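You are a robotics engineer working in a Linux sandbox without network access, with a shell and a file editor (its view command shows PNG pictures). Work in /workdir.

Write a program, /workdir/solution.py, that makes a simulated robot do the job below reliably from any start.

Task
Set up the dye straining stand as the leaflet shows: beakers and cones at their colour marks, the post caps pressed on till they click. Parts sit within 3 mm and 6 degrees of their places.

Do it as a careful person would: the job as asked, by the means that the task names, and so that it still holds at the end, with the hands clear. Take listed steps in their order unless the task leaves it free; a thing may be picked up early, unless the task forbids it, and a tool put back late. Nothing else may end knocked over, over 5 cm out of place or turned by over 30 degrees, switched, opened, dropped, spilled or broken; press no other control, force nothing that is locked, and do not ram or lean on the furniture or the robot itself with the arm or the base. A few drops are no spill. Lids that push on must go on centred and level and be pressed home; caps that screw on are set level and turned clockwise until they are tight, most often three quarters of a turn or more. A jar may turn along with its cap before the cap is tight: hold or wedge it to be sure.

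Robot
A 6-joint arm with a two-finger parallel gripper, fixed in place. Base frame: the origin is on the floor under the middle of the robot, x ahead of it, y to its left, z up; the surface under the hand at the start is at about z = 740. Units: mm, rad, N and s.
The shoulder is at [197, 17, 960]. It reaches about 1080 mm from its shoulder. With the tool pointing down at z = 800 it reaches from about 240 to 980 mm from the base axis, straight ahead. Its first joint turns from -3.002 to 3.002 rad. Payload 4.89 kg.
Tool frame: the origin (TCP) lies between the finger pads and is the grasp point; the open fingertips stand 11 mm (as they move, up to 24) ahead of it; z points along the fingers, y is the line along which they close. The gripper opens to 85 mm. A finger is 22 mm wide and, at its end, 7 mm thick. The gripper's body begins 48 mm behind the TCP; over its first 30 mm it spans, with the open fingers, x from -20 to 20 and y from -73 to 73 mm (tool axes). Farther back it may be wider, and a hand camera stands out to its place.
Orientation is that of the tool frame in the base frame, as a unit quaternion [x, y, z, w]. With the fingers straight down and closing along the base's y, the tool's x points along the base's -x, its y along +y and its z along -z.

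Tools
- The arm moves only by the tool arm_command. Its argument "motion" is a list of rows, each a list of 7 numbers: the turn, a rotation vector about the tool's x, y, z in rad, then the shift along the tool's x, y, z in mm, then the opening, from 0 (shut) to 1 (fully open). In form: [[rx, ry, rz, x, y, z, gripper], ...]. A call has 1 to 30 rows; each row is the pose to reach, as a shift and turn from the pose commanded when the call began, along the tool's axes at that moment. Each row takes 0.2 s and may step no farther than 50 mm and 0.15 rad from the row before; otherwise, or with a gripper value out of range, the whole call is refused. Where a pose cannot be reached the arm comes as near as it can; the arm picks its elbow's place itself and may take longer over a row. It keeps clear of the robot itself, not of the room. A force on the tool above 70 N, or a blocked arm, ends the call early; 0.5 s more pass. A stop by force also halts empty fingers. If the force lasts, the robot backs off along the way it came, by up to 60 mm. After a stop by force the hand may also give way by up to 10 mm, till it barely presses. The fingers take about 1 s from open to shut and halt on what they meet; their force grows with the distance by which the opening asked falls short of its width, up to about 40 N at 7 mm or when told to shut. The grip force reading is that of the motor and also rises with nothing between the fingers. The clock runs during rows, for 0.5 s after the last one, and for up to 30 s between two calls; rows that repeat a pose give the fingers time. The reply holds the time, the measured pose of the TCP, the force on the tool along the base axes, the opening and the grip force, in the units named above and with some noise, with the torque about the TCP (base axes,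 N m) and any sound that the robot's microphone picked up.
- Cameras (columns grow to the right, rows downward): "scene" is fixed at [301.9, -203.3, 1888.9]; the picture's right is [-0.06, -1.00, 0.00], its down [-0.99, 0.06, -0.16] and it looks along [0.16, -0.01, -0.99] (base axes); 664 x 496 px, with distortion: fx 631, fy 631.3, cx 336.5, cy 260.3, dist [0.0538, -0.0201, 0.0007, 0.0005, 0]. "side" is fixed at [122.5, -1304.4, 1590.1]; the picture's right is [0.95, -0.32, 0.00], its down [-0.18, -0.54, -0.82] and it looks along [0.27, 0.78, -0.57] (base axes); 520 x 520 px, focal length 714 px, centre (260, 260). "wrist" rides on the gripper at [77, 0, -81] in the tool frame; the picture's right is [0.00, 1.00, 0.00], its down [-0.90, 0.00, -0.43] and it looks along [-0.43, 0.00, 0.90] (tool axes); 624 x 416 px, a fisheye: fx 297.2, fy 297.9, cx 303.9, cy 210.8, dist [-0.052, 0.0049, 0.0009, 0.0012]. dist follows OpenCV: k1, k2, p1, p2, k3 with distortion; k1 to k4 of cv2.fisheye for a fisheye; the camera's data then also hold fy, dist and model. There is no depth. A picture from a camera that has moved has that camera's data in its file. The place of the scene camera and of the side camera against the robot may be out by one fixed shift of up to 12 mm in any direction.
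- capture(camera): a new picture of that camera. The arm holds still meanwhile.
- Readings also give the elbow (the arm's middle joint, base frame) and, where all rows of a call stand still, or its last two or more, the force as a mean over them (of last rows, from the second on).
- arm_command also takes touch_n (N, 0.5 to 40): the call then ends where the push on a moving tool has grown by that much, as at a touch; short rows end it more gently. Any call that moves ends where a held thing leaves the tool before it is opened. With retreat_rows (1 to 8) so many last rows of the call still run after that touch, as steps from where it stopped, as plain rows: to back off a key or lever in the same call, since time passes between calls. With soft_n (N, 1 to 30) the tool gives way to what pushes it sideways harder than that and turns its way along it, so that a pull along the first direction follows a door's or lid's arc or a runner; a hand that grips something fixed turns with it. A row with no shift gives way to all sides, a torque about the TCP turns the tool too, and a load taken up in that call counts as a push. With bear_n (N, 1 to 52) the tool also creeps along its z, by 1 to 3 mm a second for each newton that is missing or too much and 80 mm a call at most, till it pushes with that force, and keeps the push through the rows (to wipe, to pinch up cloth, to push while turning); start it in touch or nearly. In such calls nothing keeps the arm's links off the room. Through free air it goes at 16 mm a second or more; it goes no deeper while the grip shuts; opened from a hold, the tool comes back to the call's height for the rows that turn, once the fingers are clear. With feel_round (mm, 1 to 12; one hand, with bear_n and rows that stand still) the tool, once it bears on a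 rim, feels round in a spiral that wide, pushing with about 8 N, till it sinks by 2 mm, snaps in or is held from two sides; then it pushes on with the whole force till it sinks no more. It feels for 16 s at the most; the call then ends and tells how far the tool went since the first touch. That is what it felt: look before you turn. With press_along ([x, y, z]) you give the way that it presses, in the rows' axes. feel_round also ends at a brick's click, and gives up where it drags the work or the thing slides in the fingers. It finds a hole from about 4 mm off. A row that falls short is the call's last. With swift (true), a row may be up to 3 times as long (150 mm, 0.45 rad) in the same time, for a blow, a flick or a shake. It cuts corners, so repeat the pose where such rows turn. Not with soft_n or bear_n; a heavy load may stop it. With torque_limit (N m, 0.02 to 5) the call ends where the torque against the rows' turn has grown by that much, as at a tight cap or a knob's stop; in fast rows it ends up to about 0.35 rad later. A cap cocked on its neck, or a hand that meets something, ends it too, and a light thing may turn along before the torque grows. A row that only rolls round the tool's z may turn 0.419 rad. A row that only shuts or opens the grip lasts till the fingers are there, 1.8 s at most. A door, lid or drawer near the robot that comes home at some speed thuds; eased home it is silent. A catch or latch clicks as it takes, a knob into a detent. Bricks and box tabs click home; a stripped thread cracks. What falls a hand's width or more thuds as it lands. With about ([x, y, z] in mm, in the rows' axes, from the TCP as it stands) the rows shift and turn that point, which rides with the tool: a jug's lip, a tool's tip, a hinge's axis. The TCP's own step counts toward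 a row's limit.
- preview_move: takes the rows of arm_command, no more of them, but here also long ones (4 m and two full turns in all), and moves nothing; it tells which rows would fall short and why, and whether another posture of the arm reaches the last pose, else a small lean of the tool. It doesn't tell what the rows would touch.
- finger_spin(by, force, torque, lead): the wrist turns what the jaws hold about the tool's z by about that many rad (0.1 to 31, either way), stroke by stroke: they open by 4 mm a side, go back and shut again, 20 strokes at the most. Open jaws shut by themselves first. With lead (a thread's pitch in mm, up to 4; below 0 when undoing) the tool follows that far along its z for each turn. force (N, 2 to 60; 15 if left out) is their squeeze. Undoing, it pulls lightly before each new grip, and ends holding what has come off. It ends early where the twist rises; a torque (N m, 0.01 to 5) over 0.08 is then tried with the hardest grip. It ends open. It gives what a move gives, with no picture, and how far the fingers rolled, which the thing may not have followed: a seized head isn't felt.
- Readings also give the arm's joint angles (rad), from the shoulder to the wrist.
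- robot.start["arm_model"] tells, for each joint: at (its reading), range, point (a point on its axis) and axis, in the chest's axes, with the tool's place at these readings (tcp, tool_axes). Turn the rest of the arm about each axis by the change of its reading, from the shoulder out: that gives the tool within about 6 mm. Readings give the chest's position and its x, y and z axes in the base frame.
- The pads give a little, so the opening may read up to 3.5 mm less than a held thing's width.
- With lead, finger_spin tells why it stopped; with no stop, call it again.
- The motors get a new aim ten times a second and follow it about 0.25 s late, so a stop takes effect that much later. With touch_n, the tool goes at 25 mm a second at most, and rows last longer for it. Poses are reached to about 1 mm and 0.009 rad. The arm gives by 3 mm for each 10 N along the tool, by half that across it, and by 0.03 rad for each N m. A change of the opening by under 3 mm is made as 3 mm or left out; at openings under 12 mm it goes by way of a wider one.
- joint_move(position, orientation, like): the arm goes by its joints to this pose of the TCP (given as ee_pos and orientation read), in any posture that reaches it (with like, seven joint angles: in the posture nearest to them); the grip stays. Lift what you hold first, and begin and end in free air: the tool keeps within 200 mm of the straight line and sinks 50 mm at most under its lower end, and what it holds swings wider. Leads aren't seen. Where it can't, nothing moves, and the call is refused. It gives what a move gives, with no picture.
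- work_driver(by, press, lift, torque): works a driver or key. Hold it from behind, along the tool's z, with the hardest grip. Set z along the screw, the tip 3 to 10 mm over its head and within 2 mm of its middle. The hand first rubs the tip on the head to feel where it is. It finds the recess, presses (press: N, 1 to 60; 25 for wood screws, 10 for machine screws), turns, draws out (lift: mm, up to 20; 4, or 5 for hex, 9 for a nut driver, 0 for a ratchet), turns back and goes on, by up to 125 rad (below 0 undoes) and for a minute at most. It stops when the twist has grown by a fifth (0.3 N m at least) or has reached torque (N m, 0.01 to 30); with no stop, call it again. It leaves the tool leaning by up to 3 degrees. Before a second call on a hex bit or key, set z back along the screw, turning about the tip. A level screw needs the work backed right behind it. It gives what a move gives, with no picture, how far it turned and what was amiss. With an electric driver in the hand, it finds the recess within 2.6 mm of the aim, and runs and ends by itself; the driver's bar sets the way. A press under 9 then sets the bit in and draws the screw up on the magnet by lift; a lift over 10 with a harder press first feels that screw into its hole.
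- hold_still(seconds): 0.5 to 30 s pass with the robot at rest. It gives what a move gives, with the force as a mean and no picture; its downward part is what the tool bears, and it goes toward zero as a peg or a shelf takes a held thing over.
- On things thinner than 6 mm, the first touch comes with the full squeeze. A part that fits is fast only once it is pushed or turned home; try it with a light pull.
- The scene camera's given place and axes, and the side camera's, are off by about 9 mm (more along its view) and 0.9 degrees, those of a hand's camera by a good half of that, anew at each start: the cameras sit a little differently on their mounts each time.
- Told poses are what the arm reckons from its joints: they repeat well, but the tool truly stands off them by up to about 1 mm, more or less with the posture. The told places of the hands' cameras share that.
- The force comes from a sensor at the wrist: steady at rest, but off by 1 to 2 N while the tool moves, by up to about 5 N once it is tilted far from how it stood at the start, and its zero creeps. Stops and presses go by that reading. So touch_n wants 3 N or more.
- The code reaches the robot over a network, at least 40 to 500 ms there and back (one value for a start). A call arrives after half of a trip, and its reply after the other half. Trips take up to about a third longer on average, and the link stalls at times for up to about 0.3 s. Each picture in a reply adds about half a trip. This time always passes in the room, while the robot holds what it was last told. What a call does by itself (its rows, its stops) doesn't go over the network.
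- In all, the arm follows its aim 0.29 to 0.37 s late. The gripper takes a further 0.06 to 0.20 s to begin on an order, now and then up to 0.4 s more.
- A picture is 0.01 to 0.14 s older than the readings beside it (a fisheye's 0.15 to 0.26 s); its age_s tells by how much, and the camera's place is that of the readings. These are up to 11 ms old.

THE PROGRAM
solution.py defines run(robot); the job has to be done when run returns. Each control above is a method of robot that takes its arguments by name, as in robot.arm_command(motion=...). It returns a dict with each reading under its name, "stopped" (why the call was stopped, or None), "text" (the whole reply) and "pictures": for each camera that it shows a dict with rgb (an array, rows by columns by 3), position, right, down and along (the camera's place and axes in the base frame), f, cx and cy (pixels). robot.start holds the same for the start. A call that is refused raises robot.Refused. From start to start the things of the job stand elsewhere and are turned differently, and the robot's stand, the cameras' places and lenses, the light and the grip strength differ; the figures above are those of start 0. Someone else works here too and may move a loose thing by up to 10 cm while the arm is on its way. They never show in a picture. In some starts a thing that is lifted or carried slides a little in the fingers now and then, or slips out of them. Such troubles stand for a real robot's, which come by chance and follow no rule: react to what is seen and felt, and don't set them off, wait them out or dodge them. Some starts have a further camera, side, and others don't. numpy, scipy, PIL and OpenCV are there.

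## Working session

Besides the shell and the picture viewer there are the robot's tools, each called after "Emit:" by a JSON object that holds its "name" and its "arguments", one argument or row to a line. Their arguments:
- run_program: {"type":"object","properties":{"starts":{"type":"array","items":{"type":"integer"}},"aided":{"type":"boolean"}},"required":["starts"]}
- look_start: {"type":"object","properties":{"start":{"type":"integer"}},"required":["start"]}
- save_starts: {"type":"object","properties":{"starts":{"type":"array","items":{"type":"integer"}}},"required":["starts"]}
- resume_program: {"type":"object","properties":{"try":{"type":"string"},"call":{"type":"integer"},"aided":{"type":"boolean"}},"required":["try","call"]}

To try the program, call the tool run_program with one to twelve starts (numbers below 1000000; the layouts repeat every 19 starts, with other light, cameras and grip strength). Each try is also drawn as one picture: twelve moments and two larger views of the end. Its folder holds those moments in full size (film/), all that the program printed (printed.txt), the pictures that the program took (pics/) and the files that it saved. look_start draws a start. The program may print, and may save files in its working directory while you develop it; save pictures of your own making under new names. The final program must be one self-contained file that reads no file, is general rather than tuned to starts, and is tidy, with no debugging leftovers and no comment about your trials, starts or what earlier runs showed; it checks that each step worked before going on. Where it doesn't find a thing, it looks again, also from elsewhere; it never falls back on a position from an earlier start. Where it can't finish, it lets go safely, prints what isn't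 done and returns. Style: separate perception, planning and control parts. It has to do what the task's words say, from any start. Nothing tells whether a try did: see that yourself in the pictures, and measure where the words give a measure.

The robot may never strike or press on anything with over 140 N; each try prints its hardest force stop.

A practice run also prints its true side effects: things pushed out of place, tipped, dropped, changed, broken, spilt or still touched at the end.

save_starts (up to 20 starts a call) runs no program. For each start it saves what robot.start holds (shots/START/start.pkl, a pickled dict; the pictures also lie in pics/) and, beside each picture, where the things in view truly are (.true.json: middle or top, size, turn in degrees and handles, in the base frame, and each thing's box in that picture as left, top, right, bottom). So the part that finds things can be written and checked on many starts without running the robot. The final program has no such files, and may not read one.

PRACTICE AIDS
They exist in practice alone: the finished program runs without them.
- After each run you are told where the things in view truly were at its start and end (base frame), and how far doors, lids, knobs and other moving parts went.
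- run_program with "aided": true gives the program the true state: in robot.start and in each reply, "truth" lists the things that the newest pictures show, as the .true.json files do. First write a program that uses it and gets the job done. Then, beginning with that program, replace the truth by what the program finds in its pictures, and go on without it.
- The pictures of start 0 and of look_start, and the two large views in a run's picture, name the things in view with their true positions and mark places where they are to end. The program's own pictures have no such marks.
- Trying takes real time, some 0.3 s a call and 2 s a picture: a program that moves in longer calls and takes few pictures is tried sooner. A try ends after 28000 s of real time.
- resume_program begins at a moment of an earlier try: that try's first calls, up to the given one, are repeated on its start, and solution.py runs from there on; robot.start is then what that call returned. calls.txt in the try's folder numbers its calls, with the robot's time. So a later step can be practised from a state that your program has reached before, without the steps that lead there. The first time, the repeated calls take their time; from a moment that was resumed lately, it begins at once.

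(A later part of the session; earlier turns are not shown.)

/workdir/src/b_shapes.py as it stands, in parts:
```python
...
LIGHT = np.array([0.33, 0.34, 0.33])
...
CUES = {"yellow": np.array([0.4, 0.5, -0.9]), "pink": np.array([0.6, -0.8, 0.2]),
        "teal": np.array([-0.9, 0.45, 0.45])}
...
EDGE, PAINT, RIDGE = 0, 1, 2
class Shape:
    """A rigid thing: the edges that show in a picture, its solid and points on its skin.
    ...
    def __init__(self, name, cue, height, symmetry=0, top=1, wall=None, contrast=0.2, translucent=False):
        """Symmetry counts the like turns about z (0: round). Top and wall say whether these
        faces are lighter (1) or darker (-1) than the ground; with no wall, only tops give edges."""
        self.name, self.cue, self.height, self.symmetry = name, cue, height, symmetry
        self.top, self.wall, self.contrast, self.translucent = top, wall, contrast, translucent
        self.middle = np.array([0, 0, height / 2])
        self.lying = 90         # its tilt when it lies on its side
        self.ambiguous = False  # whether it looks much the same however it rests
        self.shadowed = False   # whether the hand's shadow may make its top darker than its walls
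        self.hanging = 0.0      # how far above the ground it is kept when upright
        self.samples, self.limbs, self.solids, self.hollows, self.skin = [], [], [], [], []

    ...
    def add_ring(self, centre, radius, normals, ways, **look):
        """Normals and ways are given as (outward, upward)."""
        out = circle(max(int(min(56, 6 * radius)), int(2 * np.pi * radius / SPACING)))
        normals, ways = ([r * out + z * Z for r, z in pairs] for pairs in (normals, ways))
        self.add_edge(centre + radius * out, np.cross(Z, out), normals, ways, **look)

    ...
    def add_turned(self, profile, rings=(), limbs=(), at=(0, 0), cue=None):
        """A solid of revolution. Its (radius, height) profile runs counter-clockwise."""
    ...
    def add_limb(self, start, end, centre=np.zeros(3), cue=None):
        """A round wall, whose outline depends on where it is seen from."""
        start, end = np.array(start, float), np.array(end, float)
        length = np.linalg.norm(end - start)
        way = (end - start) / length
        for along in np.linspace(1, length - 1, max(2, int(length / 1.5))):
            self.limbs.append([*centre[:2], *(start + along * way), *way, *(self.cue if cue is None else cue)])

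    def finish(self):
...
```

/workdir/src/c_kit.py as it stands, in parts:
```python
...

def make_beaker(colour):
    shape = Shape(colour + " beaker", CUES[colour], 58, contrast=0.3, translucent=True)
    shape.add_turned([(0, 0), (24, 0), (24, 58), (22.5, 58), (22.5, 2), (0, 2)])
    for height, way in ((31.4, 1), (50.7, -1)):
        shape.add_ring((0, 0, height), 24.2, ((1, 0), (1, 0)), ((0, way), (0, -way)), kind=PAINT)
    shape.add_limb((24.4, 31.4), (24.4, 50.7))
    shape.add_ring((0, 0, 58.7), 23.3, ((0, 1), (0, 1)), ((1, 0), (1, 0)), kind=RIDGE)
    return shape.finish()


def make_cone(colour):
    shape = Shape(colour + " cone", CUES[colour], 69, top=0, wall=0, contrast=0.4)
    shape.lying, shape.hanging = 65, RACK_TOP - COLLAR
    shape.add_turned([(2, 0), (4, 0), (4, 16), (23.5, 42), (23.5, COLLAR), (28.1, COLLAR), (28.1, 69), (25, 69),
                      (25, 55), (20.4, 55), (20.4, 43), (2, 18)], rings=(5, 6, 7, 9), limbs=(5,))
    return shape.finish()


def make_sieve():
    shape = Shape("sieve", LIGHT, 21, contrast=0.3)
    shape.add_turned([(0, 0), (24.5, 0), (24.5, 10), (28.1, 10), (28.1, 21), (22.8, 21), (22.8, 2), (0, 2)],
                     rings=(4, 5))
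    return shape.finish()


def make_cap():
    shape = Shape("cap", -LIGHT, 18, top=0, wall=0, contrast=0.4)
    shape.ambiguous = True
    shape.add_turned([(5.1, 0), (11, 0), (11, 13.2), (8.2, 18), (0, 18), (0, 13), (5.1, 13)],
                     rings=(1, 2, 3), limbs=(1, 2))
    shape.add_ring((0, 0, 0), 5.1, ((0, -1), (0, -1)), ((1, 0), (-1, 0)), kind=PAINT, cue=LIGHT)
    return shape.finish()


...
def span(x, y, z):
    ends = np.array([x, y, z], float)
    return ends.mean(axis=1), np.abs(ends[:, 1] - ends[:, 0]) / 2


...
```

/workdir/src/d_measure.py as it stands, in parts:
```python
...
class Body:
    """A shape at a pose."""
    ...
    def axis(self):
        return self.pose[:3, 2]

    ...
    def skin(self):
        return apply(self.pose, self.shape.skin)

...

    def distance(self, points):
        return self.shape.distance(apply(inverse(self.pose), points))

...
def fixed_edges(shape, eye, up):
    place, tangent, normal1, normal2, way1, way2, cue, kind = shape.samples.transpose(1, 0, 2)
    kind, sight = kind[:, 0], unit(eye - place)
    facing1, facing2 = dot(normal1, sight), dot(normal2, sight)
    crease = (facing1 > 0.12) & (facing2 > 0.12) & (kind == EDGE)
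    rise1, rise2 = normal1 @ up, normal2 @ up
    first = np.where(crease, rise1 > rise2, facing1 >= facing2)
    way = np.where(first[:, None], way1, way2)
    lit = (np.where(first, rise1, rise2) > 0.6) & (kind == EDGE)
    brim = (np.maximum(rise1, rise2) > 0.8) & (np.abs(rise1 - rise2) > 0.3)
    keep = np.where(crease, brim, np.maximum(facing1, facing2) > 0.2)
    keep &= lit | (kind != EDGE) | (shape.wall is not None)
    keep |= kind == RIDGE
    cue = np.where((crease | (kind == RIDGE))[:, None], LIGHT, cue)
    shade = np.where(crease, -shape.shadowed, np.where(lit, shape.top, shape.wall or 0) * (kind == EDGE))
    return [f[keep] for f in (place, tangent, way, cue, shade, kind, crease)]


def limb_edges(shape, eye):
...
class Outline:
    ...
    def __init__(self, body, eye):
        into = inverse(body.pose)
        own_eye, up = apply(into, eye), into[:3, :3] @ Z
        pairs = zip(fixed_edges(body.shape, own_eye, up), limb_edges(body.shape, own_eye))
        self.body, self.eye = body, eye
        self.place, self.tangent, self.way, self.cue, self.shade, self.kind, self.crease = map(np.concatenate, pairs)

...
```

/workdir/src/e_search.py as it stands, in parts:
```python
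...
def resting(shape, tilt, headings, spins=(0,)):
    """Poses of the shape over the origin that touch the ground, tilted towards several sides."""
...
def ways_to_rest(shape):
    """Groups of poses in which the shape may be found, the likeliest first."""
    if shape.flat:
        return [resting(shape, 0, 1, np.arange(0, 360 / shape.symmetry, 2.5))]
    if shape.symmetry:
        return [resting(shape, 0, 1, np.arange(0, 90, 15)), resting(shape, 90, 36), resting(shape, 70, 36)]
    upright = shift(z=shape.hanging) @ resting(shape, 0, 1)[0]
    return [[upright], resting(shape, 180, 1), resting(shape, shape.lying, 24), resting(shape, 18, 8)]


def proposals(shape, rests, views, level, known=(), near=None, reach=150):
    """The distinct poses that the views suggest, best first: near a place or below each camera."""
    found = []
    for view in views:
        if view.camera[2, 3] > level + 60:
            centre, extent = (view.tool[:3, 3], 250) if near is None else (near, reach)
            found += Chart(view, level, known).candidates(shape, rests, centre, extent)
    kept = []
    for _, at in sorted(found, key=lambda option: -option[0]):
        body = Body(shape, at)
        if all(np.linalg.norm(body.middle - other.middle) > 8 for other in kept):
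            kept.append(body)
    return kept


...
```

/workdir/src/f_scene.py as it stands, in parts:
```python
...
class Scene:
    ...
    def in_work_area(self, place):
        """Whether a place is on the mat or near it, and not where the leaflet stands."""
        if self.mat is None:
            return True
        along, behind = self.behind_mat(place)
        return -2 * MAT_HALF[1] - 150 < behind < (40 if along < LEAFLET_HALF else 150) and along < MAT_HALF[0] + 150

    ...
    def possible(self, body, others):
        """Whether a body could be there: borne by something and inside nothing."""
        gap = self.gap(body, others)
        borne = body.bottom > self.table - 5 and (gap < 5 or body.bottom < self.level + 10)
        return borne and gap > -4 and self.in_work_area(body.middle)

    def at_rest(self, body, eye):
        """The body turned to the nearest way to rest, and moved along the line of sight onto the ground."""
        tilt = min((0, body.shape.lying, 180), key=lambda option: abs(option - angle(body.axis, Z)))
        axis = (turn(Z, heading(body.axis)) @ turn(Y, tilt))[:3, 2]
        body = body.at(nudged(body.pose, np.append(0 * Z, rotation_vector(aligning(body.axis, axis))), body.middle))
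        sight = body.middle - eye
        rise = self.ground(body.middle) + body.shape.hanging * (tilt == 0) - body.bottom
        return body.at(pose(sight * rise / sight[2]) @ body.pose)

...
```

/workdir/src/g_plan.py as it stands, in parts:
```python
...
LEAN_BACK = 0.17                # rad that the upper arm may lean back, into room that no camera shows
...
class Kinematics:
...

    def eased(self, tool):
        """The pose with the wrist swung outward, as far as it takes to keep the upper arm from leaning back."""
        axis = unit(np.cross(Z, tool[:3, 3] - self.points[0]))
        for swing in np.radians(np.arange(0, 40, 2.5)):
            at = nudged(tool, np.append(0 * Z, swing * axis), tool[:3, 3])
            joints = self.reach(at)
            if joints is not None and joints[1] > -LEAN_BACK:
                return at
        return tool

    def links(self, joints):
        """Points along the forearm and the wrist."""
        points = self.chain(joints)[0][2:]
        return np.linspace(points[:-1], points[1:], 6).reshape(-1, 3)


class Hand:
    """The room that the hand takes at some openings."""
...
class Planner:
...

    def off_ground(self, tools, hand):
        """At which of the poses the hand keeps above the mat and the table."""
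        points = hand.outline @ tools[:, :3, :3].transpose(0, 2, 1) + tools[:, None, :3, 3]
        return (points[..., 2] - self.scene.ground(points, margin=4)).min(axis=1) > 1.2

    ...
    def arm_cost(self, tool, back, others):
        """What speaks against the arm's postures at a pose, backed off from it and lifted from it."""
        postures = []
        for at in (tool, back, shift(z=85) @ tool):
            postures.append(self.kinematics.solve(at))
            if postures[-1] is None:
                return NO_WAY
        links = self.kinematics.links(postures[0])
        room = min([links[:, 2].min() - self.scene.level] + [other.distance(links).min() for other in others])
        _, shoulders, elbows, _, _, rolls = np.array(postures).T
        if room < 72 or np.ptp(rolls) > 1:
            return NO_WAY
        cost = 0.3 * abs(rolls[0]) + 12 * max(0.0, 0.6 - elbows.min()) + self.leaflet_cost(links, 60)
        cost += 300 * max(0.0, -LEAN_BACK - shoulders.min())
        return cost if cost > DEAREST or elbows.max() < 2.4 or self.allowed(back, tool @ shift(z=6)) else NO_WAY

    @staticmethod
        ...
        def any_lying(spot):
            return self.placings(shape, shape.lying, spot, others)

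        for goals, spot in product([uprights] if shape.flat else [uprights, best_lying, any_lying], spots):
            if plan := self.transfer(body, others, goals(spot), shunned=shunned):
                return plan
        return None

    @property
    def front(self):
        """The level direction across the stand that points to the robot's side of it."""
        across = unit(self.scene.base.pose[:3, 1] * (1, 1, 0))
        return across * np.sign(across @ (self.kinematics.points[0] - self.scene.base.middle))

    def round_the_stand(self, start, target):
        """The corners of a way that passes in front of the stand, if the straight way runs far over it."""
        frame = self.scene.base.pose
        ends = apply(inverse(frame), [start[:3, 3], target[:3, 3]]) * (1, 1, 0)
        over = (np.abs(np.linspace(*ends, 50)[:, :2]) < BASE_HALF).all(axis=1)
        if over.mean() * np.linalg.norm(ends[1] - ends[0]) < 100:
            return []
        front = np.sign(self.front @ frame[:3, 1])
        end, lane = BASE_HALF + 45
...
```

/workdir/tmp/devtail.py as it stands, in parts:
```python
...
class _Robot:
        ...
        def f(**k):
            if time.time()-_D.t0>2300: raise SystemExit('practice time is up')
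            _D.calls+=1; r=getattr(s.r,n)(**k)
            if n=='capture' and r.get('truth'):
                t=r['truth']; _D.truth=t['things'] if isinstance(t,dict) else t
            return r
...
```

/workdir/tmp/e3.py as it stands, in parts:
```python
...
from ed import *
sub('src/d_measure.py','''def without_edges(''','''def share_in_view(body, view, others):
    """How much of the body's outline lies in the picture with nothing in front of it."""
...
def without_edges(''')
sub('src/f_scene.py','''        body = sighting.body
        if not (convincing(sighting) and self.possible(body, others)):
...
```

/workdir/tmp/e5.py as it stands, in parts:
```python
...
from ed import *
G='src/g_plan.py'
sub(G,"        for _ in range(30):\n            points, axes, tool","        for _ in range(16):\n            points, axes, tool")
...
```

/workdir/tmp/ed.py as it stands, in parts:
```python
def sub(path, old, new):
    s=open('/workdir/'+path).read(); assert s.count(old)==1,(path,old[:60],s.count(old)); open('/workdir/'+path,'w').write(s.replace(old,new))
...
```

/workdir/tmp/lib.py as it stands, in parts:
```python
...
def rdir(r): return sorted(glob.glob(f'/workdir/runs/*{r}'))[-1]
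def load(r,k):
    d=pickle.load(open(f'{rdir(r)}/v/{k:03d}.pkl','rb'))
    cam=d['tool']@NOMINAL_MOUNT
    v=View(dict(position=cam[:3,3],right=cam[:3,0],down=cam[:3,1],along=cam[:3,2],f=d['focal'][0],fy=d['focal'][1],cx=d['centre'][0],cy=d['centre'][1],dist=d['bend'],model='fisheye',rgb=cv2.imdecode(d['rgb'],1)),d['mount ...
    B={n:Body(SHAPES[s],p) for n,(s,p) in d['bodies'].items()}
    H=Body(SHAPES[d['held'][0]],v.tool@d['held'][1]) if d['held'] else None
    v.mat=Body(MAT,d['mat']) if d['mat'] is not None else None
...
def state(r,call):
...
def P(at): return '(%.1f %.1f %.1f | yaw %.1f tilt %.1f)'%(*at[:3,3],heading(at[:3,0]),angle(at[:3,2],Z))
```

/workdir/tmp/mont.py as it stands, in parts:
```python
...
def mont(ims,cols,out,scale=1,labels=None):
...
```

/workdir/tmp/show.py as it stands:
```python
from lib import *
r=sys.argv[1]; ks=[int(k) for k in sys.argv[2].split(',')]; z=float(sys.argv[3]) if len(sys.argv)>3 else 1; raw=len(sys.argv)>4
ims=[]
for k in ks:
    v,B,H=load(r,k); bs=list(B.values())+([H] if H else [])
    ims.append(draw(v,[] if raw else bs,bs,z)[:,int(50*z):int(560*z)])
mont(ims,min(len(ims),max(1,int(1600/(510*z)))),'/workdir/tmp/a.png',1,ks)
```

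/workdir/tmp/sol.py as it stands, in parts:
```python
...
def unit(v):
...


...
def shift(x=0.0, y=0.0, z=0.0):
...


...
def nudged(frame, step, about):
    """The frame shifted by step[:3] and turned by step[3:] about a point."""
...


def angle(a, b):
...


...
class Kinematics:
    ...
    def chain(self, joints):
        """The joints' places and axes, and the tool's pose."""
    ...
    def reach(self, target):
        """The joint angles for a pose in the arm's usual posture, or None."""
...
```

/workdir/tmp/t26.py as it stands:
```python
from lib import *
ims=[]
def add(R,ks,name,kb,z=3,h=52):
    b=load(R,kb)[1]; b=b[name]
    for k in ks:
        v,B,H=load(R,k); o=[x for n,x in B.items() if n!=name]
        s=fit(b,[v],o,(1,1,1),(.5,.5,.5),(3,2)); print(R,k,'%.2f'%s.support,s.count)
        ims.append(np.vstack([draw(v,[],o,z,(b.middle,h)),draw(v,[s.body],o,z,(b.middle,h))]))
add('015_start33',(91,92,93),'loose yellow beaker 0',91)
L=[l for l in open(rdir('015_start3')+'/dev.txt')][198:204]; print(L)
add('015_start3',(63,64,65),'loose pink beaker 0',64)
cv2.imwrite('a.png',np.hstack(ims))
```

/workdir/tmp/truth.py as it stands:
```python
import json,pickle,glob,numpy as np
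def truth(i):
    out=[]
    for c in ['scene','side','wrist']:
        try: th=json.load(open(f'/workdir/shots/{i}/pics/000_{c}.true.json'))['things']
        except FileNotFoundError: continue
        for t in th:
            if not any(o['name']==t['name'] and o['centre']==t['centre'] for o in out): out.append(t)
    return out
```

```bash
cd /workdir/tmp; ls ../shots/8/pics ../shots/3/pics ../shots/12/pics; cat > t27.py <<'E'
from lib import *
import os
sc,pl,steps,d=state('015_start8',sorted(int(f[5:-4]) for f in os.listdir(rdir('015_start8')) if f.startswith('state'))[0])
k=pl.kinematics
for n in (101,102,103):
    v,B,H=load('015_start8',n); j=k.reach(v.tool); pts,ax,_=k.chain(j)
    print(n,P(v.tool),j,'upper top',pts[1]+ (pts[2]-pts[1]) - ax[1]*((pts[2]-pts[1])@ax[1]), 'elbow',pts[2],'shoulder',pts[1])
ims=[cv2.imread(f) for s in (3,8,12) for f in sorted(glob.glob(f'../shots/{s}/pics/*scene.png'))]
mont(ims,3,'a.png',.8,[3,8,12])
E
python3 t27.py
```

```text
../shots/12/pics:
000_scene.json
000_scene.png
000_scene.true.json
000_side.json
000_side.png
000_side.true.json
000_wrist.json
000_wrist.png
000_wrist.true.json

../shots/3/pics:
000_scene.json
000_scene.png
000_scene.true.json
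000_side.json
000_side.png
000_side.true.json
000_wrist.json
000_wrist.png
000_wrist.true.json

../shots/8/pics:
000_scene.json
000_scene.png
000_scene.true.json
000_side.json
000_side.png
000_side.true.json
000_wrist.json
000_wrist.png
000_wrist.true.json
101 (448.0 70.8 825.3 | yaw -78.8 tilt 125.9) [ 0.33  0.41  2.34  2.58  2.5  -1.34] upper top [ 176.34  186.32 1349.14] elbow [ 219.27   62.55 1349.14] shoulder [ 14.84 130.3  960.  ]
102 (461.0 9.2 778.1 | yaw -78.8 tilt 126.0) [ 0.18  0.62  2.41  3.05  2.51 -1.6 ] upper top [ 277.61  179.28 1306.7 ] elbow [ 300.81   50.35 1306.7 ] shoulder [ 35.63 135.75 960.  ]
103 (529.8 -9.6 837.5 | yaw 165.0 tilt 144.2) [-0.33  0.35  2.59  3.56  1.53 -0.06] upper top [ 242.85   82.82 1359.27] elbow [ 200.09  -41.01 1359.27] shoulder [105.13 130.38 960.  ]
```

View /workdir/tmp/a.png

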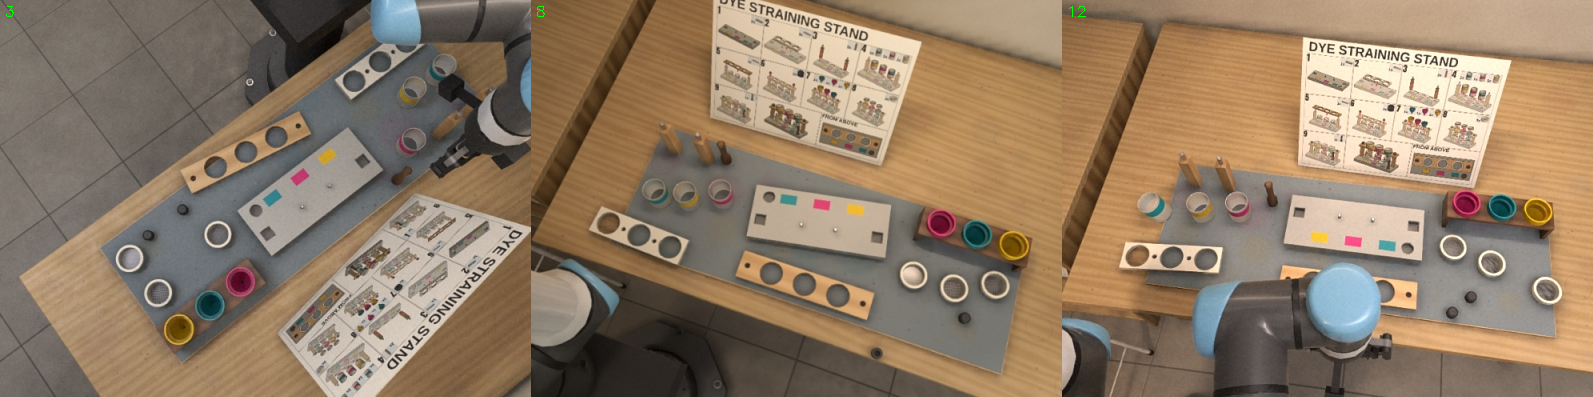

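```bash
cd /workdir/tmp; python3 t26.py | cut -c1-700
```

```text
015_start33 91 0.43 82
015_start33 92 0.45 82
015_start33 93 0.45 82
['   look 62 t=481 aim-view [-0.64  0.32 -1.26] 0.29\n', '   look 63 t=486 aim-view [-0.55 -0.51 -0.63] 0.35\n', '   look 64 t=491 aim-view [0.5  0.61 0.57] 0.48\n', '  study loose pink beaker 0 False (308.8 -153.9 806.8 | yaw 174.3 tilt 180.0) moved [0. 0. 0.] sup 0.29 TRUE pink beaker err [ 0.8   0.1  -0.18] tilt 180\n', '   look 65 t=497 aim-view [-0.28 -0.67  0.27] 0.34\n', '  locate loose pink beaker 0 False (308.8 -153.9 806.8 | yaw 174.3 tilt 180.0) moved [0. 0. 0.] sup 0.03\n']
015_start3 63 0.09 82
015_start3 64 0.52 113
015_start3 65 0.03 82
```

View /workdir/tmp/a.png

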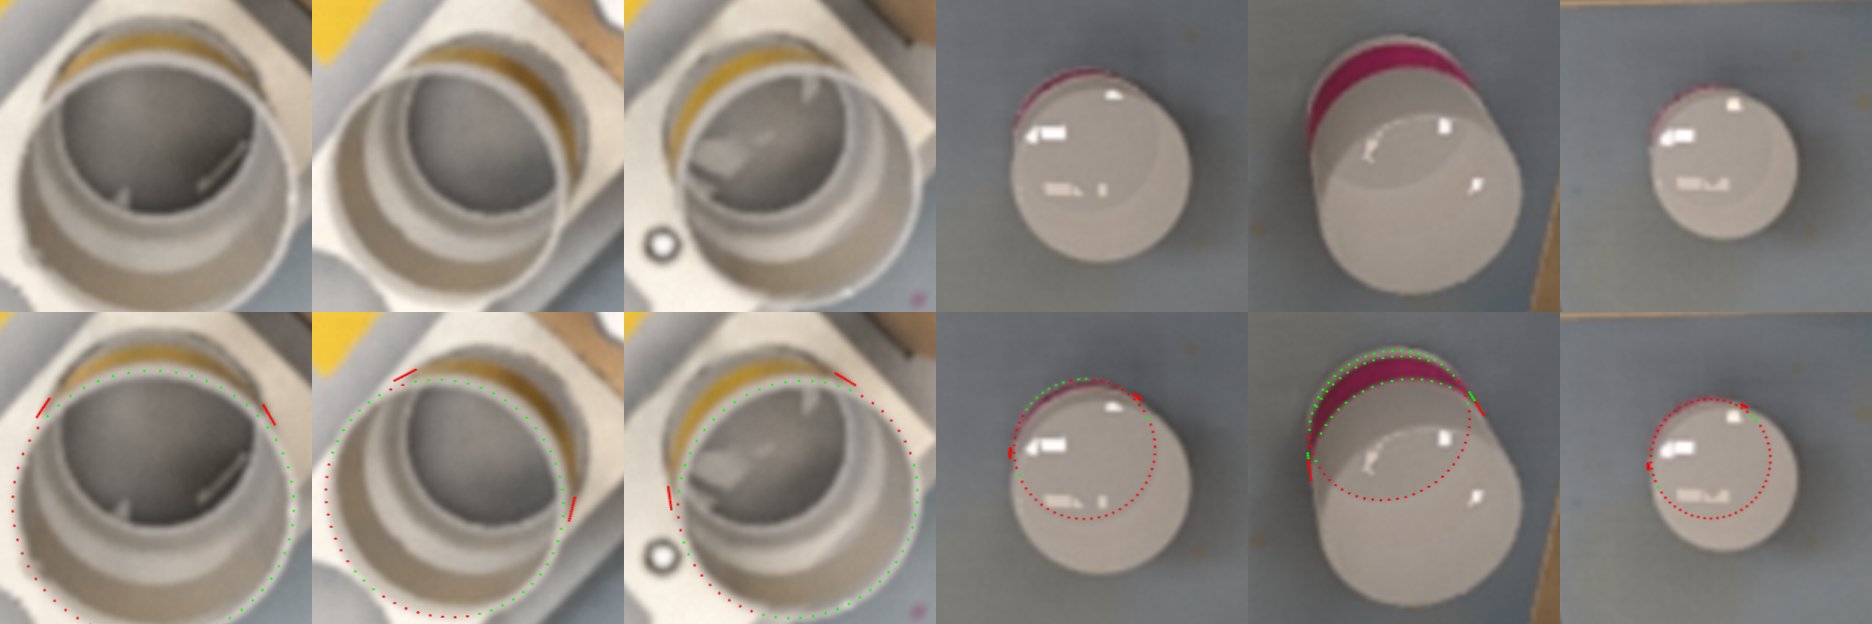

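```bash
cd /workdir; for d in runs/00[5-9]_* runs/01[0-2]_*; do if [ -f $d/dev.txt ]; then n=$(grep -c "SETBACK" $d/dev.txt); echo "$d $n $(grep SETBACK $d/dev.txt | cut -c9-70 | sort | uniq -c | sort -rn | head -3 | tr '\n' ';' | tr -s ' ')"; fi; done | awk '$2>0' | cut -c1-260; ls runs | wc -l
```

```text
runs/007_start1 6  3 the second cap could not be taken the right way up; 2 the first cap could not be taken the right way up; 1 the first cap could not be brought over its place;
runs/008_start1 3  2 the first cap does not sit in its place; 1 no cap was found that the hand can take;
runs/008_start14 3  3 the fingers did not close on the well plate;
runs/008_start8 6  3 the second cap would not go into its place; 3 the first cap would not go into its place;
runs/010_start0 1  1 the bridge slipped out of the fingers;
runs/010_start14 3  2 no pestle was found that the hand can take; 1 the pestle would not go into its place;
runs/010_start8 3  3 no cap was found that the hand can take;
runs/011_start10 4  2 the teal cone would not go into its place; 1 the yellow cone would not go into its place; 1 the sieve for the yellow cone would not go into its place;
runs/011_start11 9  4 the second cap would not go into its place; 3 the first cap would not go into its place; 1 the first cap does not sit in its place;
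runs/011_start13 6  3 the yellow cone would not go into its place; 2 the pink cone would not go into its place; 1 the teal cone would not go into its place;
runs/011_start16 3  3 no cap was found that the hand can take;
runs/011_start3 4  4 the yellow cone would not go into its place;
runs/011_start4 2  1 the teal cone would not go into its place; 1 the sieve for the pink cone would not go into its place;
runs/011_start5 1  1 the yellow cone would not go into its place;
runs/011_start7 4  2 no cap was found that the hand can take; 1 the second cap would not go into its place; 1 the second cap does not sit in its place;
runs/011_start8 3  3 the pink cone would not go into its place;
runs/011_start9 2  1 the second cap could not be brought over its place; 1 the first cap does not sit in its place;
runs/012_start15 3  1 the well plate would not go into its place; 1 the cap slipped out of the fingers; 1 no pestle was found that the hand can take;
runs/012_start17 1  1 the bridge slipped out of the fingers;
runs/012_start20 1  1 the sieve slipped out of the fingers;
runs/012_start22 1  1 the teal beaker slipped out of the fingers;
runs/012_start26 1  1 the cap slipped out of the fingers;
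runs/012_start31 4  1 the sieve slipped out of the fingers; 1 the fingers did not close on the sieve; 1 the cap slipped out of the fingers;
runs/012_start33 4  3 no post was found that the hand can take; 1 the second post does not sit in its place;
61
```

```bash
cd /workdir; for d in runs/010_start0 runs/012_start{15,17,20,22,26,31}; do echo == $d; grep -n -B7 -A5 "slipped out" $d/dev.txt | grep -v "TRUE\|misfit\|stand True" | cut -c1-190; done | head -120
```

```text
== runs/010_start0
142-STEP bridge t=289 real=515 call=140
143-  plan loose bridge 0 final (348.3 -239.8 748.7 | yaw -89.7 tilt 0.0) lean 0/0 yaw -90/-90 open 72
144-   look 37 t=294 aim-view [0.04 0.03 0.17] 0.21
145-  locate loose bridge 0 True (348.0 -239.3 748.8 | yaw 90.2 tilt 0.0) moved [-0.23  0.5   0.04] sup 0.94
146-   send 12 {'touch_n': 4} ok short [-0.49  0.43  0.01] F [ 0.5 -0.4 -0.2] op 72.4 
147-  grasped op 58.1 of 58 gf 39.0
148-   send 5 {} NOT short [-0.39 -0.07 -0.09] F [ 0.6 -0.2 -0.7] op 49.7 stopped in row 5: the held thing left the tool; the commanded pose is now the measured one
149:SETBACK the bridge slipped out of the fingers
150-STEP bridge t=304 real=535 call=149
151-  plan loose bridge 0 final (348.5 -239.2 808.9 | yaw -89.8 tilt 0.2) lean 0/0 yaw -90/-90 open 72
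152-   look 38 t=306 aim-view [-0.03 -0.15 -0.44] 0.09
153-  REVIEW moved loose bridge 0 [  2.9   -0.16 -60.04]
154-  locate loose bridge 0 True (351.4 -239.4 748.8 | yaw 89.8 tilt 0.0) moved [ 0.   -0.01 -0.  ] sup 0.94
== runs/012_start15
294-  locate loose cap 1 True (294.3 -520.5 748.6 | yaw -0.0 tilt 0.0) moved [ 0.45 -0.36 -0.02] sup 0.83
295-   send 12 {'touch_n': 4} ok short [-0.45  0.29  0.15] F [-0.1 -0.7  0.5] op 35.9 
296-   look 65 t=491 aim-view [-0.66  0.48 -0.13] 0.34
297-    held sup 0.62 n 68 d [0.59 0.22 0.  ] rot [-0.02 -0.   -0.  ] FRESH
299-  grasped op 21.6 of 22 gf 30.2
300-   send 18 {} NOT short [110.37 146.48  22.25] F [ 0.1 -1.1  0.2] op 13.5 heard: thud stopped in row 7: the held thing left the tool; the commanded pose is now the measured one
301:SETBACK the cap slipped out of the fingers
302-STEP second cap t=496 real=984 call=255
303-  plan loose cap 0 final (336.4 -464.1 911.3 | yaw -75.0 tilt 0.1) lean 0/0 yaw -75/-135 open 36
304-   look 66 t=498 aim-view [ 0.61 -0.33  0.39] 0.11
305-  REVIEW moved loose cap 0 [ -19.66   65.59 -160.9 ]
306-  locate loose cap 0 True (323.6 -392.7 759.4 | yaw -56.6 tilt 90.0) moved [ 0.01 -0.01  0.  ] sup 0.91
== runs/012_start17
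172-  locate loose bridge 0 True (395.3 -289.5 748.1 | yaw 90.0 tilt 0.0) moved [ 0.25 -0.2  -0.08] sup 0.90
173-   send 12 {'touch_n': 4} ok short [-0.05  0.31 -0.03] F [ 0.  -0.5  1.6] op 72.4 
174-   look 43 t=310 aim-view [-0.16  0.13 -0.32] 0.31
175-    held sup 0.70 n 209 d [-0.07  0.21  0.  ] rot [ 0.    0.   -0.03] FRESH
177-  grasped op 58.0 of 58 gf 37.7
178-   send 5 {} NOT short [-0.2  0.1  7.8] F [-0.1 -0.6 -0.1] op 50.0 stopped in row 5: the held thing left the tool; the commanded pose is now the measured one
179:SETBACK the bridge slipped out of the fingers
180-STEP bridge t=313 real=607 call=142
181-  plan loose bridge 0 final (395.9 -289.8 800.6 | yaw -90.1 tilt 0.2) lean 0/0 yaw -90/-90 open 72
182-   look 44 t=316 aim-view [0.22 0.19 0.14] 0.16
183-  REVIEW moved loose bridge 0 [  0.41   0.77 -52.45]
184-  locate loose bridge 0 True (396.3 -289.0 748.1 | yaw 89.9 tilt 0.0) moved [ 0. -0.  0.] sup 0.91
== runs/012_start20
355-  locate loose sieve 1 True (408.4 -556.8 748.3 | yaw 0.0 tilt 0.0) moved [0.07 0.34 0.04] sup 0.94
356-   send 12 {'touch_n': 4} ok short [-0.13 -0.25 -0.06] F [0.1 0.9 0.2] op 70.4 
357-   look 78 t=582 aim-view [-0.11  0.23  0.24] 0.36
358-    held sup 0.88 n 102 d [ 0.07  0.15 -0.  ] rot [-0.02 -0.    0.  ] FRESH
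360-  grasped op 55.6 of 56.2 gf 37.8
361-   send 12 {} NOT short [ 18.08 143.29  11.73] F [-0.5  0.2  0. ] op 48.4 heard: thud stopped in row 8: the held thing left the tool; the commanded pose is now the measured one
362:SETBACK the sieve slipped out of the fingers
363-STEP sieve for the teal cone t=588 real=1095 call=284
364-  plan loose sieve 1 final (429.8 -384.4 927.4 | yaw -60.0 tilt 0.4) lean 0/0 yaw -60/-60 open 70
365-   look 79 t=590 aim-view [ 0.32 -0.31 -0.01] 0.25
366-  REVIEW moved loose sieve 1 [ -11.31  -87.05 -179.13]
367-  locate loose sieve 1 True (418.5 -471.5 748.3 | yaw -0.0 tilt 0.0) moved [0. 0. 0.] sup 0.96
== runs/012_start22
153-  locate loose teal beaker 0 True (395.1 -6.2 748.1 | yaw -0.0 tilt 0.0) moved [ 0.59 -0.29 -0.  ] sup 0.78
154-   send 12 {'touch_n': 4} ok short [ 0.33 -0.09 -0.34] F [-0.5  0.3 -0.2] op 62.4 
155-   look 39 t=273 aim-view [0.16 0.11 0.17] 0.44
156-    held sup 0.78 n 67 d [-0.29 -0.1  -0.  ] rot [-0.03  0.   -0.  ] FRESH
158-  grasped op 47.6 of 48 gf 27.3
159-   send 5 {} NOT short [ 0.  -0.4  4.6] F [-0.5  0.2 -0.5] op 40.8 stopped in row 5: the held thing left the tool; the commanded pose is now the measured one
160:SETBACK the teal beaker slipped out of the fingers
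161-STEP teal beaker t=276 real=574 call=136
162-  plan loose teal beaker 0 final (395.4 -5.8 803.0 | yaw -30.0 tilt 0.4) lean 0/0 yaw -30/-60 open 62
163-   look 40 t=279 aim-view [ 0.17 -0.49  0.15] 0.22
164-  REVIEW moved loose teal beaker 0 [ -0.46  -0.37 -54.92]
165-  locate loose teal beaker 0 True (394.8 -6.4 748.1 | yaw 0.0 tilt 0.0) moved [-0. -0. -0.] sup 0.72
== runs/012_start26
218-  locate loose cap 0 True (360.1 -580.2 749.1 | yaw -8.3 tilt 0.0) moved [-0.18 -0.22 -0.01] sup 0.80
219-   send 12 {'touch_n': 4} ok short [ 0.34 -0.05 -0.34] F [-0.3  0.5  0. ] op 36.8 
220-   look 52 t=297 aim-view [ 0.49 -0.27  0.03] 0.17
221-    held sup 0.62 n 67 d [-0.21 -0.3   0.  ] rot [-0.05 -0.    0.  ] FRESH
223-  grasped op 21.6 of 22 gf 21.8
224-   send 17 {} NOT short [187.96 407.97  24.25] F [-0.4  0.9 -0.5] op 13.7 stopped in row 4: the held thing left the tool; the commanded pose is now the measured one
225:SETBACK the cap slipped out of the fingers
226-STEP second cap t=300 real=661 call=175
227-  plan loose cap 0 final (361.8 -575.2 909.4 | yaw -75.0 tilt 0.4) lean 0/0 yaw -75/-45 open 36
228-   look 53 t=302 aim-view [-0.48  0.07 -0.69] 0.35
229-  REVIEW moved loose cap 0 [ -46.12   -4.69 -169.33]
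230-  locate loose cap 0 True (315.7 -579.9 758.0 | yaw -180.0 tilt 180.0) moved [0.01 0.01 0.  ] sup 0.82
== runs/012_start31
168-  locate loose bridge 0 True (444.0 -389.3 747.3 | yaw 90.1 tilt 0.0) moved [ 0.33  0.97 -0.04] sup 0.94
169-   send 12 {'touch_n': 4} ok short [-0.58 -0.21  0.31] F [ 0.2 -0.1  0.2] op 72.4 
170-   look 42 t=281 aim-view [-0.78  0.46  0.04] 0.24
171-    held sup 0.73 n 216 d [0.39 0.22 0.01] rot [ 0.11  0.   -0.18] FRESH
173-  grasped op 58.0 of 58 gf 38.8
174-   send 5 {} NOT short [ 0.  -0.3  0. ] F [ 0.2  0.  -0.3] op 48.4 stopped in row 5: the held thing left the tool; the commanded pose is now the measured one
175:SETBACK the bridge slipped out of the fingers
176-STEP bridge t=284 real=564 call=140
177-  plan loose bridge 0 final (444.9 -389.1 807.6 | yaw -89.9 tilt 0.4) lean 0/0 yaw -90/-90 open 72
178-   look 43 t=286 aim-view [ 0.13 -0.5   0.28] 0.22
179-  REVIEW moved loose bridge 0 [ -5.35  -0.17 -60.19]
180-  locate loose bridge 0 True (439.6 -389.2 747.4 | yaw 91.6 tilt 0.0) moved [0. 0. 0.] sup 0.95
--
210-  locate loose cap 1 True (419.3 -608.6 747.5 | yaw 0.4 tilt 0.0) moved [ 0.45  0.44 -0.04] sup 0.82
211-   send 12 {'touch_n': 4} ok short [-0.08  0.13  0.36] F [0.  0.  0.3] op 35.6 
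212-   look 50 t=330 aim-view [-0.18  0.85  0.23] 0.09
213-    held sup 0.61 n 70 d [0.45 0.3  0.  ] rot [ 0.06 -0.   -0.  ] FRESH
215-  grasped op 21.6 of 22 gf 31.1
216-   send 15 {} NOT short [ 68.33 135.05  22.46] F [ 0.2 -0.1 -0.4] op 12.8 heard: thud stopped in row 10: the held thing left the tool; the commanded pose is now the measured one
217:SETBACK the cap slipped out of the fingers
218-STEP second cap t=335 real=652 call=168
219-  plan loose cap 1 final (528.8 -396.3 909.6 | yaw -60.0 tilt 0.1) lean 0/0 yaw -60/-90 open 36
220-   look 51 t=337 aim-view [-0.58 -0.39  0.42] 0.23
221-  REVIEW moved loose cap 1 [ -26.21  -57.47 -162.14]
222-  locate loose cap 1 True (502.6 -453.8 747.5 | yaw -0.1 tilt 0.0) moved [-0.  0. -0.] sup 0.82
--
382-  locate loose sieve 1 True (534.3 -687.5 747.5 | yaw -0.0 tilt 0.0) moved [0.29 0.22 0.  ] sup 0.95
383-   send 12 {'touch_n': 4} ok short [-0.9   0.3   0.34] F [ 0.4 -0.1  0.7] op 70.4 
384-   look 83 t=579 aim-view [-0.62  0.39 -0.43] 0.22
385-    held sup 0.82 n 105 d [1.06 0.21 0.  ] rot [0.05 0.   0.  ] FRESH
387-  grasped op 55.5 of 56.2 gf 30.3
388-   send 12 {} NOT short [ 35.35 161.95  14.7 ] F [0.6 0.  0.3] op 48.4 heard: thud stopped in row 7: the held thing left the tool; the commanded pose is now the measured one
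389:SETBACK the sieve slipped out of the fingers
390-STEP sieve for the teal cone t=584 real=1120 call=292
391-  plan loose sieve 1 final (562.6 -551.7 923.9 | yaw -60.0 tilt 0.2) lean 0/0 yaw -60/-45 open 70
392-   look 84 t=586 aim-view [0.03 0.19 0.03] 0.24
393-  REVIEW moved loose sieve 1 [ -16.45  -83.81 -176.39]
394-  locate loose sieve 1 True (546.2 -635.5 747.5 | yaw -0.0 tilt 0.0) moved [-0.  0. -0.] sup 0.96
```

```bash
cd /workdir; grep -n "STEP\|INDUCED\|SETBACK\|study\|parts missing" runs/015_start5/dev.txt | cut -c1-200 | sed -n 18,60p; grep -n -A14 "INDUCED" runs/015_start5/dev.txt | tail -32 | cut -c1-170
```

```text
235:  study loose post 0 True (402.7 189.5 748.4 | yaw -29.6 tilt 0.0) moved [ 0.15 -0.07 -0.02] sup 0.73 TRUE square post err [-1.27  0.46 -0.64] tilt 0
266:STEP yellow beaker t=688 real=902 call=459
298:STEP pink beaker t=723 real=955 call=478
330:STEP teal beaker t=757 real=1009 call=498
362:STEP bridge t=792 real=1059 call=518
371:INDUCED drop at [ 381.57 -171.73  955.05] True
372:SETBACK the bridge slipped out of the fingers
377:STEP bridge t=816 real=1089 call=534
383:  study loose bridge 0 True (360.0 -163.3 748.4 | yaw -89.2 tilt 0.0) moved [-0.15  0.18  0.05] sup 0.97 TRUE bridge err [-1.04  0.73 -0.57] tilt 0
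416:STEP first cap t=874 real=1173 call=569
420:  study loose cap 0 True (397.0 -363.5 748.4 | yaw -5.4 tilt 0.0) moved [ 0.21  0.   -0.02] sup 0.82 TRUE post cap err [-0.96  0.53 -0.58] tilt 0
424:  study loose cap 1 True (422.5 -508.2 748.4 | yaw -8.6 tilt 0.0) moved [0.21 0.34 0.01] sup 0.84 TRUE mesh sieve err [-70.49 -20.18  -1.59] tilt 0
433:INDUCED drop at [ 422.32 -132.49  948.43] True
434:SETBACK the cap slipped out of the fingers
439:STEP first cap t=929 real=1237 call=608
445:  study loose cap 0 True (418.2 -182.6 748.4 | yaw -6.5 tilt 0.0) moved [0.2  0.31 0.04] sup 0.82 TRUE post cap err [-0.84  0.37 -0.58] tilt 0
477:STEP second cap t=993 real=1346 call=660
486:INDUCED drop at [ 421.97 -508.03  834.83] False
487:SETBACK the cap slipped out of the fingers
492:STEP second cap t=1016 real=1375 call=673
498:  study loose cap 0 True (400.3 -539.9 766.4 | yaw -147.6 tilt 180.0) moved [-0.07  0.31  0.03] sup 0.79 TRUE mesh sieve err [-62.71  34.12  -1.59] tilt 0
518:  study loose cap 0 True (491.2 191.4 759.3 | yaw 90.7 tilt 90.0) moved [-0.25  0.15  0.12] sup 0.82 TRUE pestle err [-51.77 170.55 -35.71] tilt 0
537:  study loose cap 0 True (500.2 190.8 748.4 | yaw -2.4 tilt 0.0) moved [-0.09  0.15  0.04] sup 0.81 TRUE pestle err [-51.85 169.82 -37.58] tilt 0
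569:STEP yellow cone t=1203 real=1681 call=780
578:INDUCED drop at [ 428.12 -183.06 1003.02] True
579:SETBACK the yellow cone slipped out of the fingers
584:STEP yellow cone t=1229 real=1722 call=795
590:  study loose yellow cone 0 True (429.1 -220.1 748.5 | yaw 5.5 tilt 0.2) moved [ 2.27 -0.95 -5.84] sup 0.80 TRUE yellow filter cone err [-1.    0.87  0.02] tilt 0
622:STEP pink cone t=1285 real=1811 call=827
654:STEP teal cone t=1320 real=1883 call=847
686:STEP sieve for the yellow cone t=1354 real=1945 call=866
718:STEP sieve for the pink cone t=1387 real=1999 call=886
727:INDUCED drop at [ 492.95 -488.32  840.79] False
728:SETBACK the sieve slipped out of the fingers
733:STEP sieve for the pink cone t=1410 real=2032 call=899
739:  study loose sieve 0 True (492.4 -487.2 748.4 | yaw -88.4 tilt 0.0) moved [-0.    0.33  0.01] sup 0.96 TRUE mesh sieve err [-0.62  0.85 -0.1 ] tilt 0
771:STEP sieve for the teal cone t=1465 real=2109 call=931
780:INDUCED drop at [ 544.13 -298.72  970.89] True
781:SETBACK the sieve slipped out of the fingers
786:STEP sieve for the teal cone t=1490 real=2165 call=945
792:  study loose sieve 0 False (447.7 -97.6 776.4 | yaw -150.9 tilt 90.0) moved [0. 0. 0.] sup 0.17 TRUE yellow beaker err [-94.84  18.58 -23.6 ] tilt 0
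800:  study loose sieve 0 True (498.2 -81.6 747.6 | yaw 6.8 tilt 100.2) moved [ 36.62  10.51 -29.15] sup 0.70 TRUE yellow beaker err [-65.15  34.24 -54.28] tilt 0
801:SETBACK no sieve was found that the hand can take
--
727:INDUCED drop at [ 492.95 -488.32  840.79] False
728-SETBACK the sieve slipped out of the fingers
729-   look 202 t=1407 aim-view [-2.55  0.28  0.05] 0.39
730-   look 203 t=1410 aim-view [ 0.58 -0.15  0.29] 0.32
731-    stand True [-0.01 -0.13  0.02] 0.09
732-  inspect [('well plate', np.float64(0.88), 211), ('first post', np.float64(0.68), 12), ('second post', np.float64(0.61), 14), ('yellow beaker', np.float64(0.67), 50)
733-STEP sieve for the pink cone t=1410 real=2032 call=899
734-   look 204 t=1414 aim-view [0.02 0.2  0.63] 0.32
735-  locate loose sieve 0 True (492.4 -487.5 748.4 | yaw -59.7 tilt 0.0) moved [-0.69  0.29 -1.04] sup 0.95
736-   look 205 t=1419 aim-view [-0.36 -0.18 -0.11] 0.35
737-   look 206 t=1424 aim-view [-0.15  0.05 -0.36] 0.42
738-   look 207 t=1428 aim-view [ 0.44 -0.69  0.01] 0.41
739-  study loose sieve 0 True (492.4 -487.2 748.4 | yaw -88.4 tilt 0.0) moved [-0.    0.33  0.01] sup 0.96 TRUE mesh sieve err [-0.62  0.85 -0.1 ] tilt 0
740-  plan loose sieve 0 final (492.4 -487.2 748.4 | yaw -60.0 tilt 0.0) lean 0/0 yaw -60/-45 open 70
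741-   look 208 t=1437 aim-view [-0.75  0.77 -0.08] 0.18
--
780:INDUCED drop at [ 544.13 -298.72  970.89] True
781-SETBACK the sieve slipped out of the fingers
782-   look 216 t=1487 aim-view [-0.09 -0.18  0.39] 0.37
783-   look 217 t=1490 aim-view [-0.3   0.18  0.13] 0.14
784-    stand True [-0.27 -0.1   0.05] 0.07
785-  inspect [('well plate', np.float64(0.9), 231), ('first post', np.float64(0.61), 16), ('second post', np.float64(0.71), 14), ('yellow beaker', np.float64(0.71), 55),
786-STEP sieve for the teal cone t=1490 real=2165 call=945
787-   look 218 t=1493 aim-view [0.02 0.11 0.22] 0.14
788-  locate loose sieve 0 True (447.7 -97.6 776.4 | yaw -150.9 tilt 90.0) moved [ -86.06  200.99 -129.27] sup 0.86
789-   look 219 t=1500 aim-view [1.28 0.67 0.17] 0.35
790-   look 220 t=1504 aim-view [ 0.08 -0.14 -0.06] 0.64
791-   look 221 t=1509 aim-view [-0.   -0.52  0.12] 0.27
792-  study loose sieve 0 False (447.7 -97.6 776.4 | yaw -150.9 tilt 90.0) moved [0. 0. 0.] sup 0.17 TRUE yellow beaker err [-94.84  18.58 -23.6 ] tilt 0
793-   look 222 t=1515 aim-view [-0.18  0.79 -0.41] 0.20
794-  locate loose sieve 0 False (447.7 -97.6 776.4 | yaw -150.9 tilt 90.0) moved [0. 0. 0.] sup 0.03
```

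```bash
cd /workdir/tmp; python3 show.py 015_start5 216,217,218 1 raw
```

```text
(no output)
```

View /workdir/tmp/a.png

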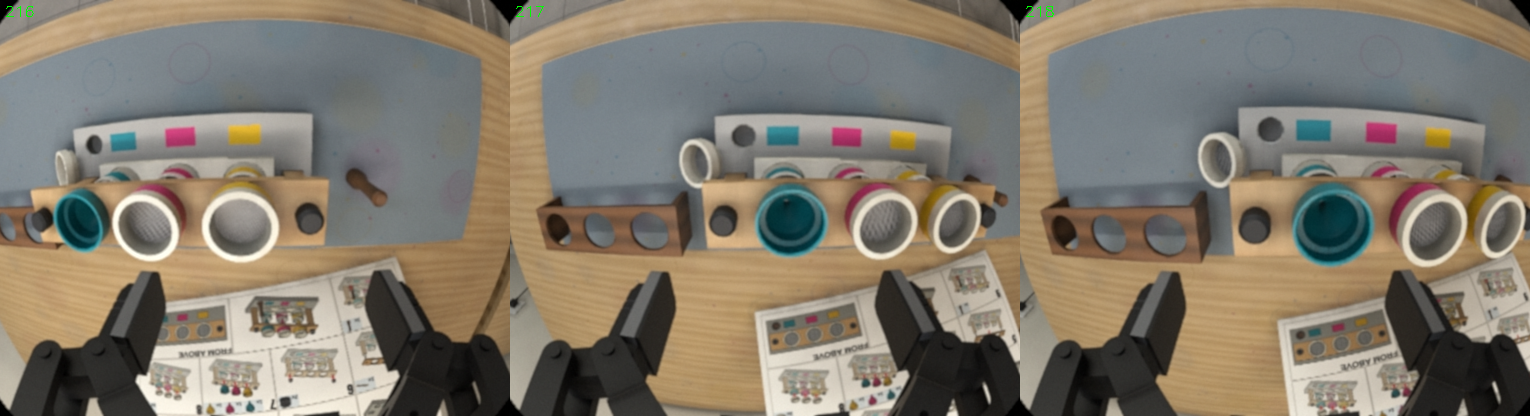

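```bash
cd /workdir/tmp; cat > e1.py <<'E'
from ed import *
# shapes: rests, tumbled look
sub('src/b_shapes.py','''        self.lying = 90         # its tilt when it lies on its side
''','''        self.lying = 90         # its tilt when it lies on its side
        self.topples = False    # whether it can't stay so
        self.tumbled = None     # a shape with the edges that show when it is far from upright, if they are others
''')
sub('src/b_shapes.py','''    def distance(self, points):
        out = np.min([solid''','''    @property
    def tilts(self):
        """The tilts at which it rests with nothing to lean on."""
        return (0, 180) if self.topples else (0, self.lying, 180)

    def distance(self, points):
        out = np.min([solid''')
span('src/c_kit.py','def make_beaker','def make_cone','''def make_beaker(colour):
    """Upright, it shows little but its band and its rim. From the side or from below it looks milky."""
    shape = Shape(colour + " beaker", CUES[colour], 58, contrast=0.3, translucent=True)
    shape.tumbled = Shape(shape.name, CUES[colour], 58, top=-1, wall=-1, contrast=0.3)
    shape.add_turned([(0, 0), (24, 0), (24, 58), (22.5, 58), (22.5, 2), (0, 2)])
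    shape.add_ring((0, 0, 58.7), 23.3, ((0, 1), (0, 1)), ((1, 0), (1, 0)), kind=RIDGE)
    shape.tumbled.add_turned([(0, 0), (23.8, 0), (23.8, 58), (0, 58)], rings=(1, 2), cue=LIGHT)
    shape.tumbled.add_limb((23.8, 0), (23.8, 16), cue=LIGHT)
    for look in (shape, shape.tumbled):
        for height, way in ((31.4, 1), (50.7, -1)):
            look.add_ring((0, 0, height), 24.2, ((1, 0), (1, 0)), ((0, way), (0, -way)), kind=PAINT)
        look.add_limb((24.4, 31.4), (24.4, 50.7))
        look.finish()
    return shape


''')
span('src/c_kit.py','def make_sieve','def make_cap','''def make_sieve():
    shape = Shape("sieve", LIGHT, 21, contrast=0.3)
    shape.lying, shape.topples = 66, True
    shape.add_turned([(0, 0), (24.5, 0), (24.5, 10), (28.1, 10), (28.1, 21), (22.8, 21), (22.8, 2), (0, 2)],
                     rings=(1, 3, 4, 5))
    return shape.finish()


''')
sub('src/d_measure.py','''    keep = np.where(crease, brim, np.maximum(facing1, facing2) > 0.2)
''','''    grazing = np.where(kind == PAINT, np.clip(np.linalg.norm(eye) / 1400, 0.1, 0.2), 0.2)
    keep = np.where(crease, brim, np.maximum(facing1, facing2) > grazing)
''')
sub('src/d_measure.py','''        pairs = zip(fixed_edges(body.shape, own_eye, up), limb_edges(body.shape, own_eye))
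        self.body, self.eye = body, eye
''','''        shape = body.shape.tumbled if body.shape.tumbled and up[2] < 0.7 else body.shape
        pairs = zip(fixed_edges(shape, own_eye, up), limb_edges(shape, own_eye))
        self.body, self.eye = Body(shape, body.pose), eye
''')
span('src/e_search.py','    upright = shift(z=shape.hanging)','def proposals','''    upright = shift(z=shape.hanging) @ resting(shape, 0, 1)[0]
    aside = resting(shape, 38, 12) + resting(shape, 150, 8) if shape.topples else resting(shape, shape.lying, 24)
    return [[upright], resting(shape, 180, 1), aside, resting(shape, 18, 8)]


''')
sub('src/f_scene.py','''        borne = body.bottom > self.table - 5 and (gap < 5 or body.bottom < self.level + 10)
        return borne and gap > -4 and self.in_work_area(body.middle)
''','''        steady = np.abs(np.subtract(body.shape.tilts, angle(body.axis, Z))).min() < 25
        borne = body.bottom > self.table - 5 and (gap < 5 or steady and body.bottom < self.level + 10)
        return borne and gap > -4 and self.in_work_area(body.middle)
''')
sub('src/f_scene.py','min((0, body.shape.lying, 180), key','min(body.shape.tilts, key')
# arm room
span('src/g_plan.py','    def eased(self','    def links(self','''    def eased(self, tool):
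        """The pose with the wrist swung and then moved outward, till the upper arm no longer leans back."""
        outward = unit((tool[:3, 3] - self.points[0]) * (1, 1, 0))
        for k in range(36 if np.linalg.norm(tool[:2, 3]) < 700 else 0):
            step = np.append(12 * max(k - 12, 0) * outward, np.radians(2.5 * min(k, 12)) * np.cross(Z, outward))
            at = nudged(tool, step, tool[:3, 3])
            joints = self.reach(at)
            if joints is not None and joints[1] > -LEAN_BACK:
                return at
        return tool

    def upper_arm_end(self, joints):
        """Where the upper arm, which stands to the left of the forearm, meets the elbow's axis."""
        points, axes, _ = self.chain(joints)
        return points[2] - axes[2] * (axes[2] @ (points[2] - points[1]))

''')
sub('src/g_plan.py','''        cost += 300 * max(0.0, -LEAN_BACK - shoulders.min())
''','''        cost += 300 * max(0.0, -LEAN_BACK - shoulders.min())
        cost += 2 * max(0.0, max(self.kinematics.upper_arm_end(joints)[1] for joints in postures) - self.left_limit)
''')
sub('src/g_plan.py','''    def off_ground(self''','''    @property
    def left_limit(self):
        """How far to the left the upper arm may swing: little past its shoulder, or past the mat's end."""
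        return max(160.0, (self.scene.mat or self.scene.base).skin[:, 1].max() + 90)

    def off_ground(self''')
sub('src/g_plan.py','shift(z=85) @ tool','shift(z=65) @ tool')
E
python3 e1.py; python3 t26.py | cut -c1-100
```

```text
015_start33 91 0.43 82
015_start33 92 0.52 95
015_start33 93 0.47 90
['   look 62 t=481 aim-view [-0.64  0.32 -1.26] 0.29\n', '   look 63 t=486 aim-view [-0.55 -0.51 -0.
015_start3 63 0.66 103
015_start3 64 0.77 153
015_start3 65 0.66 103
```

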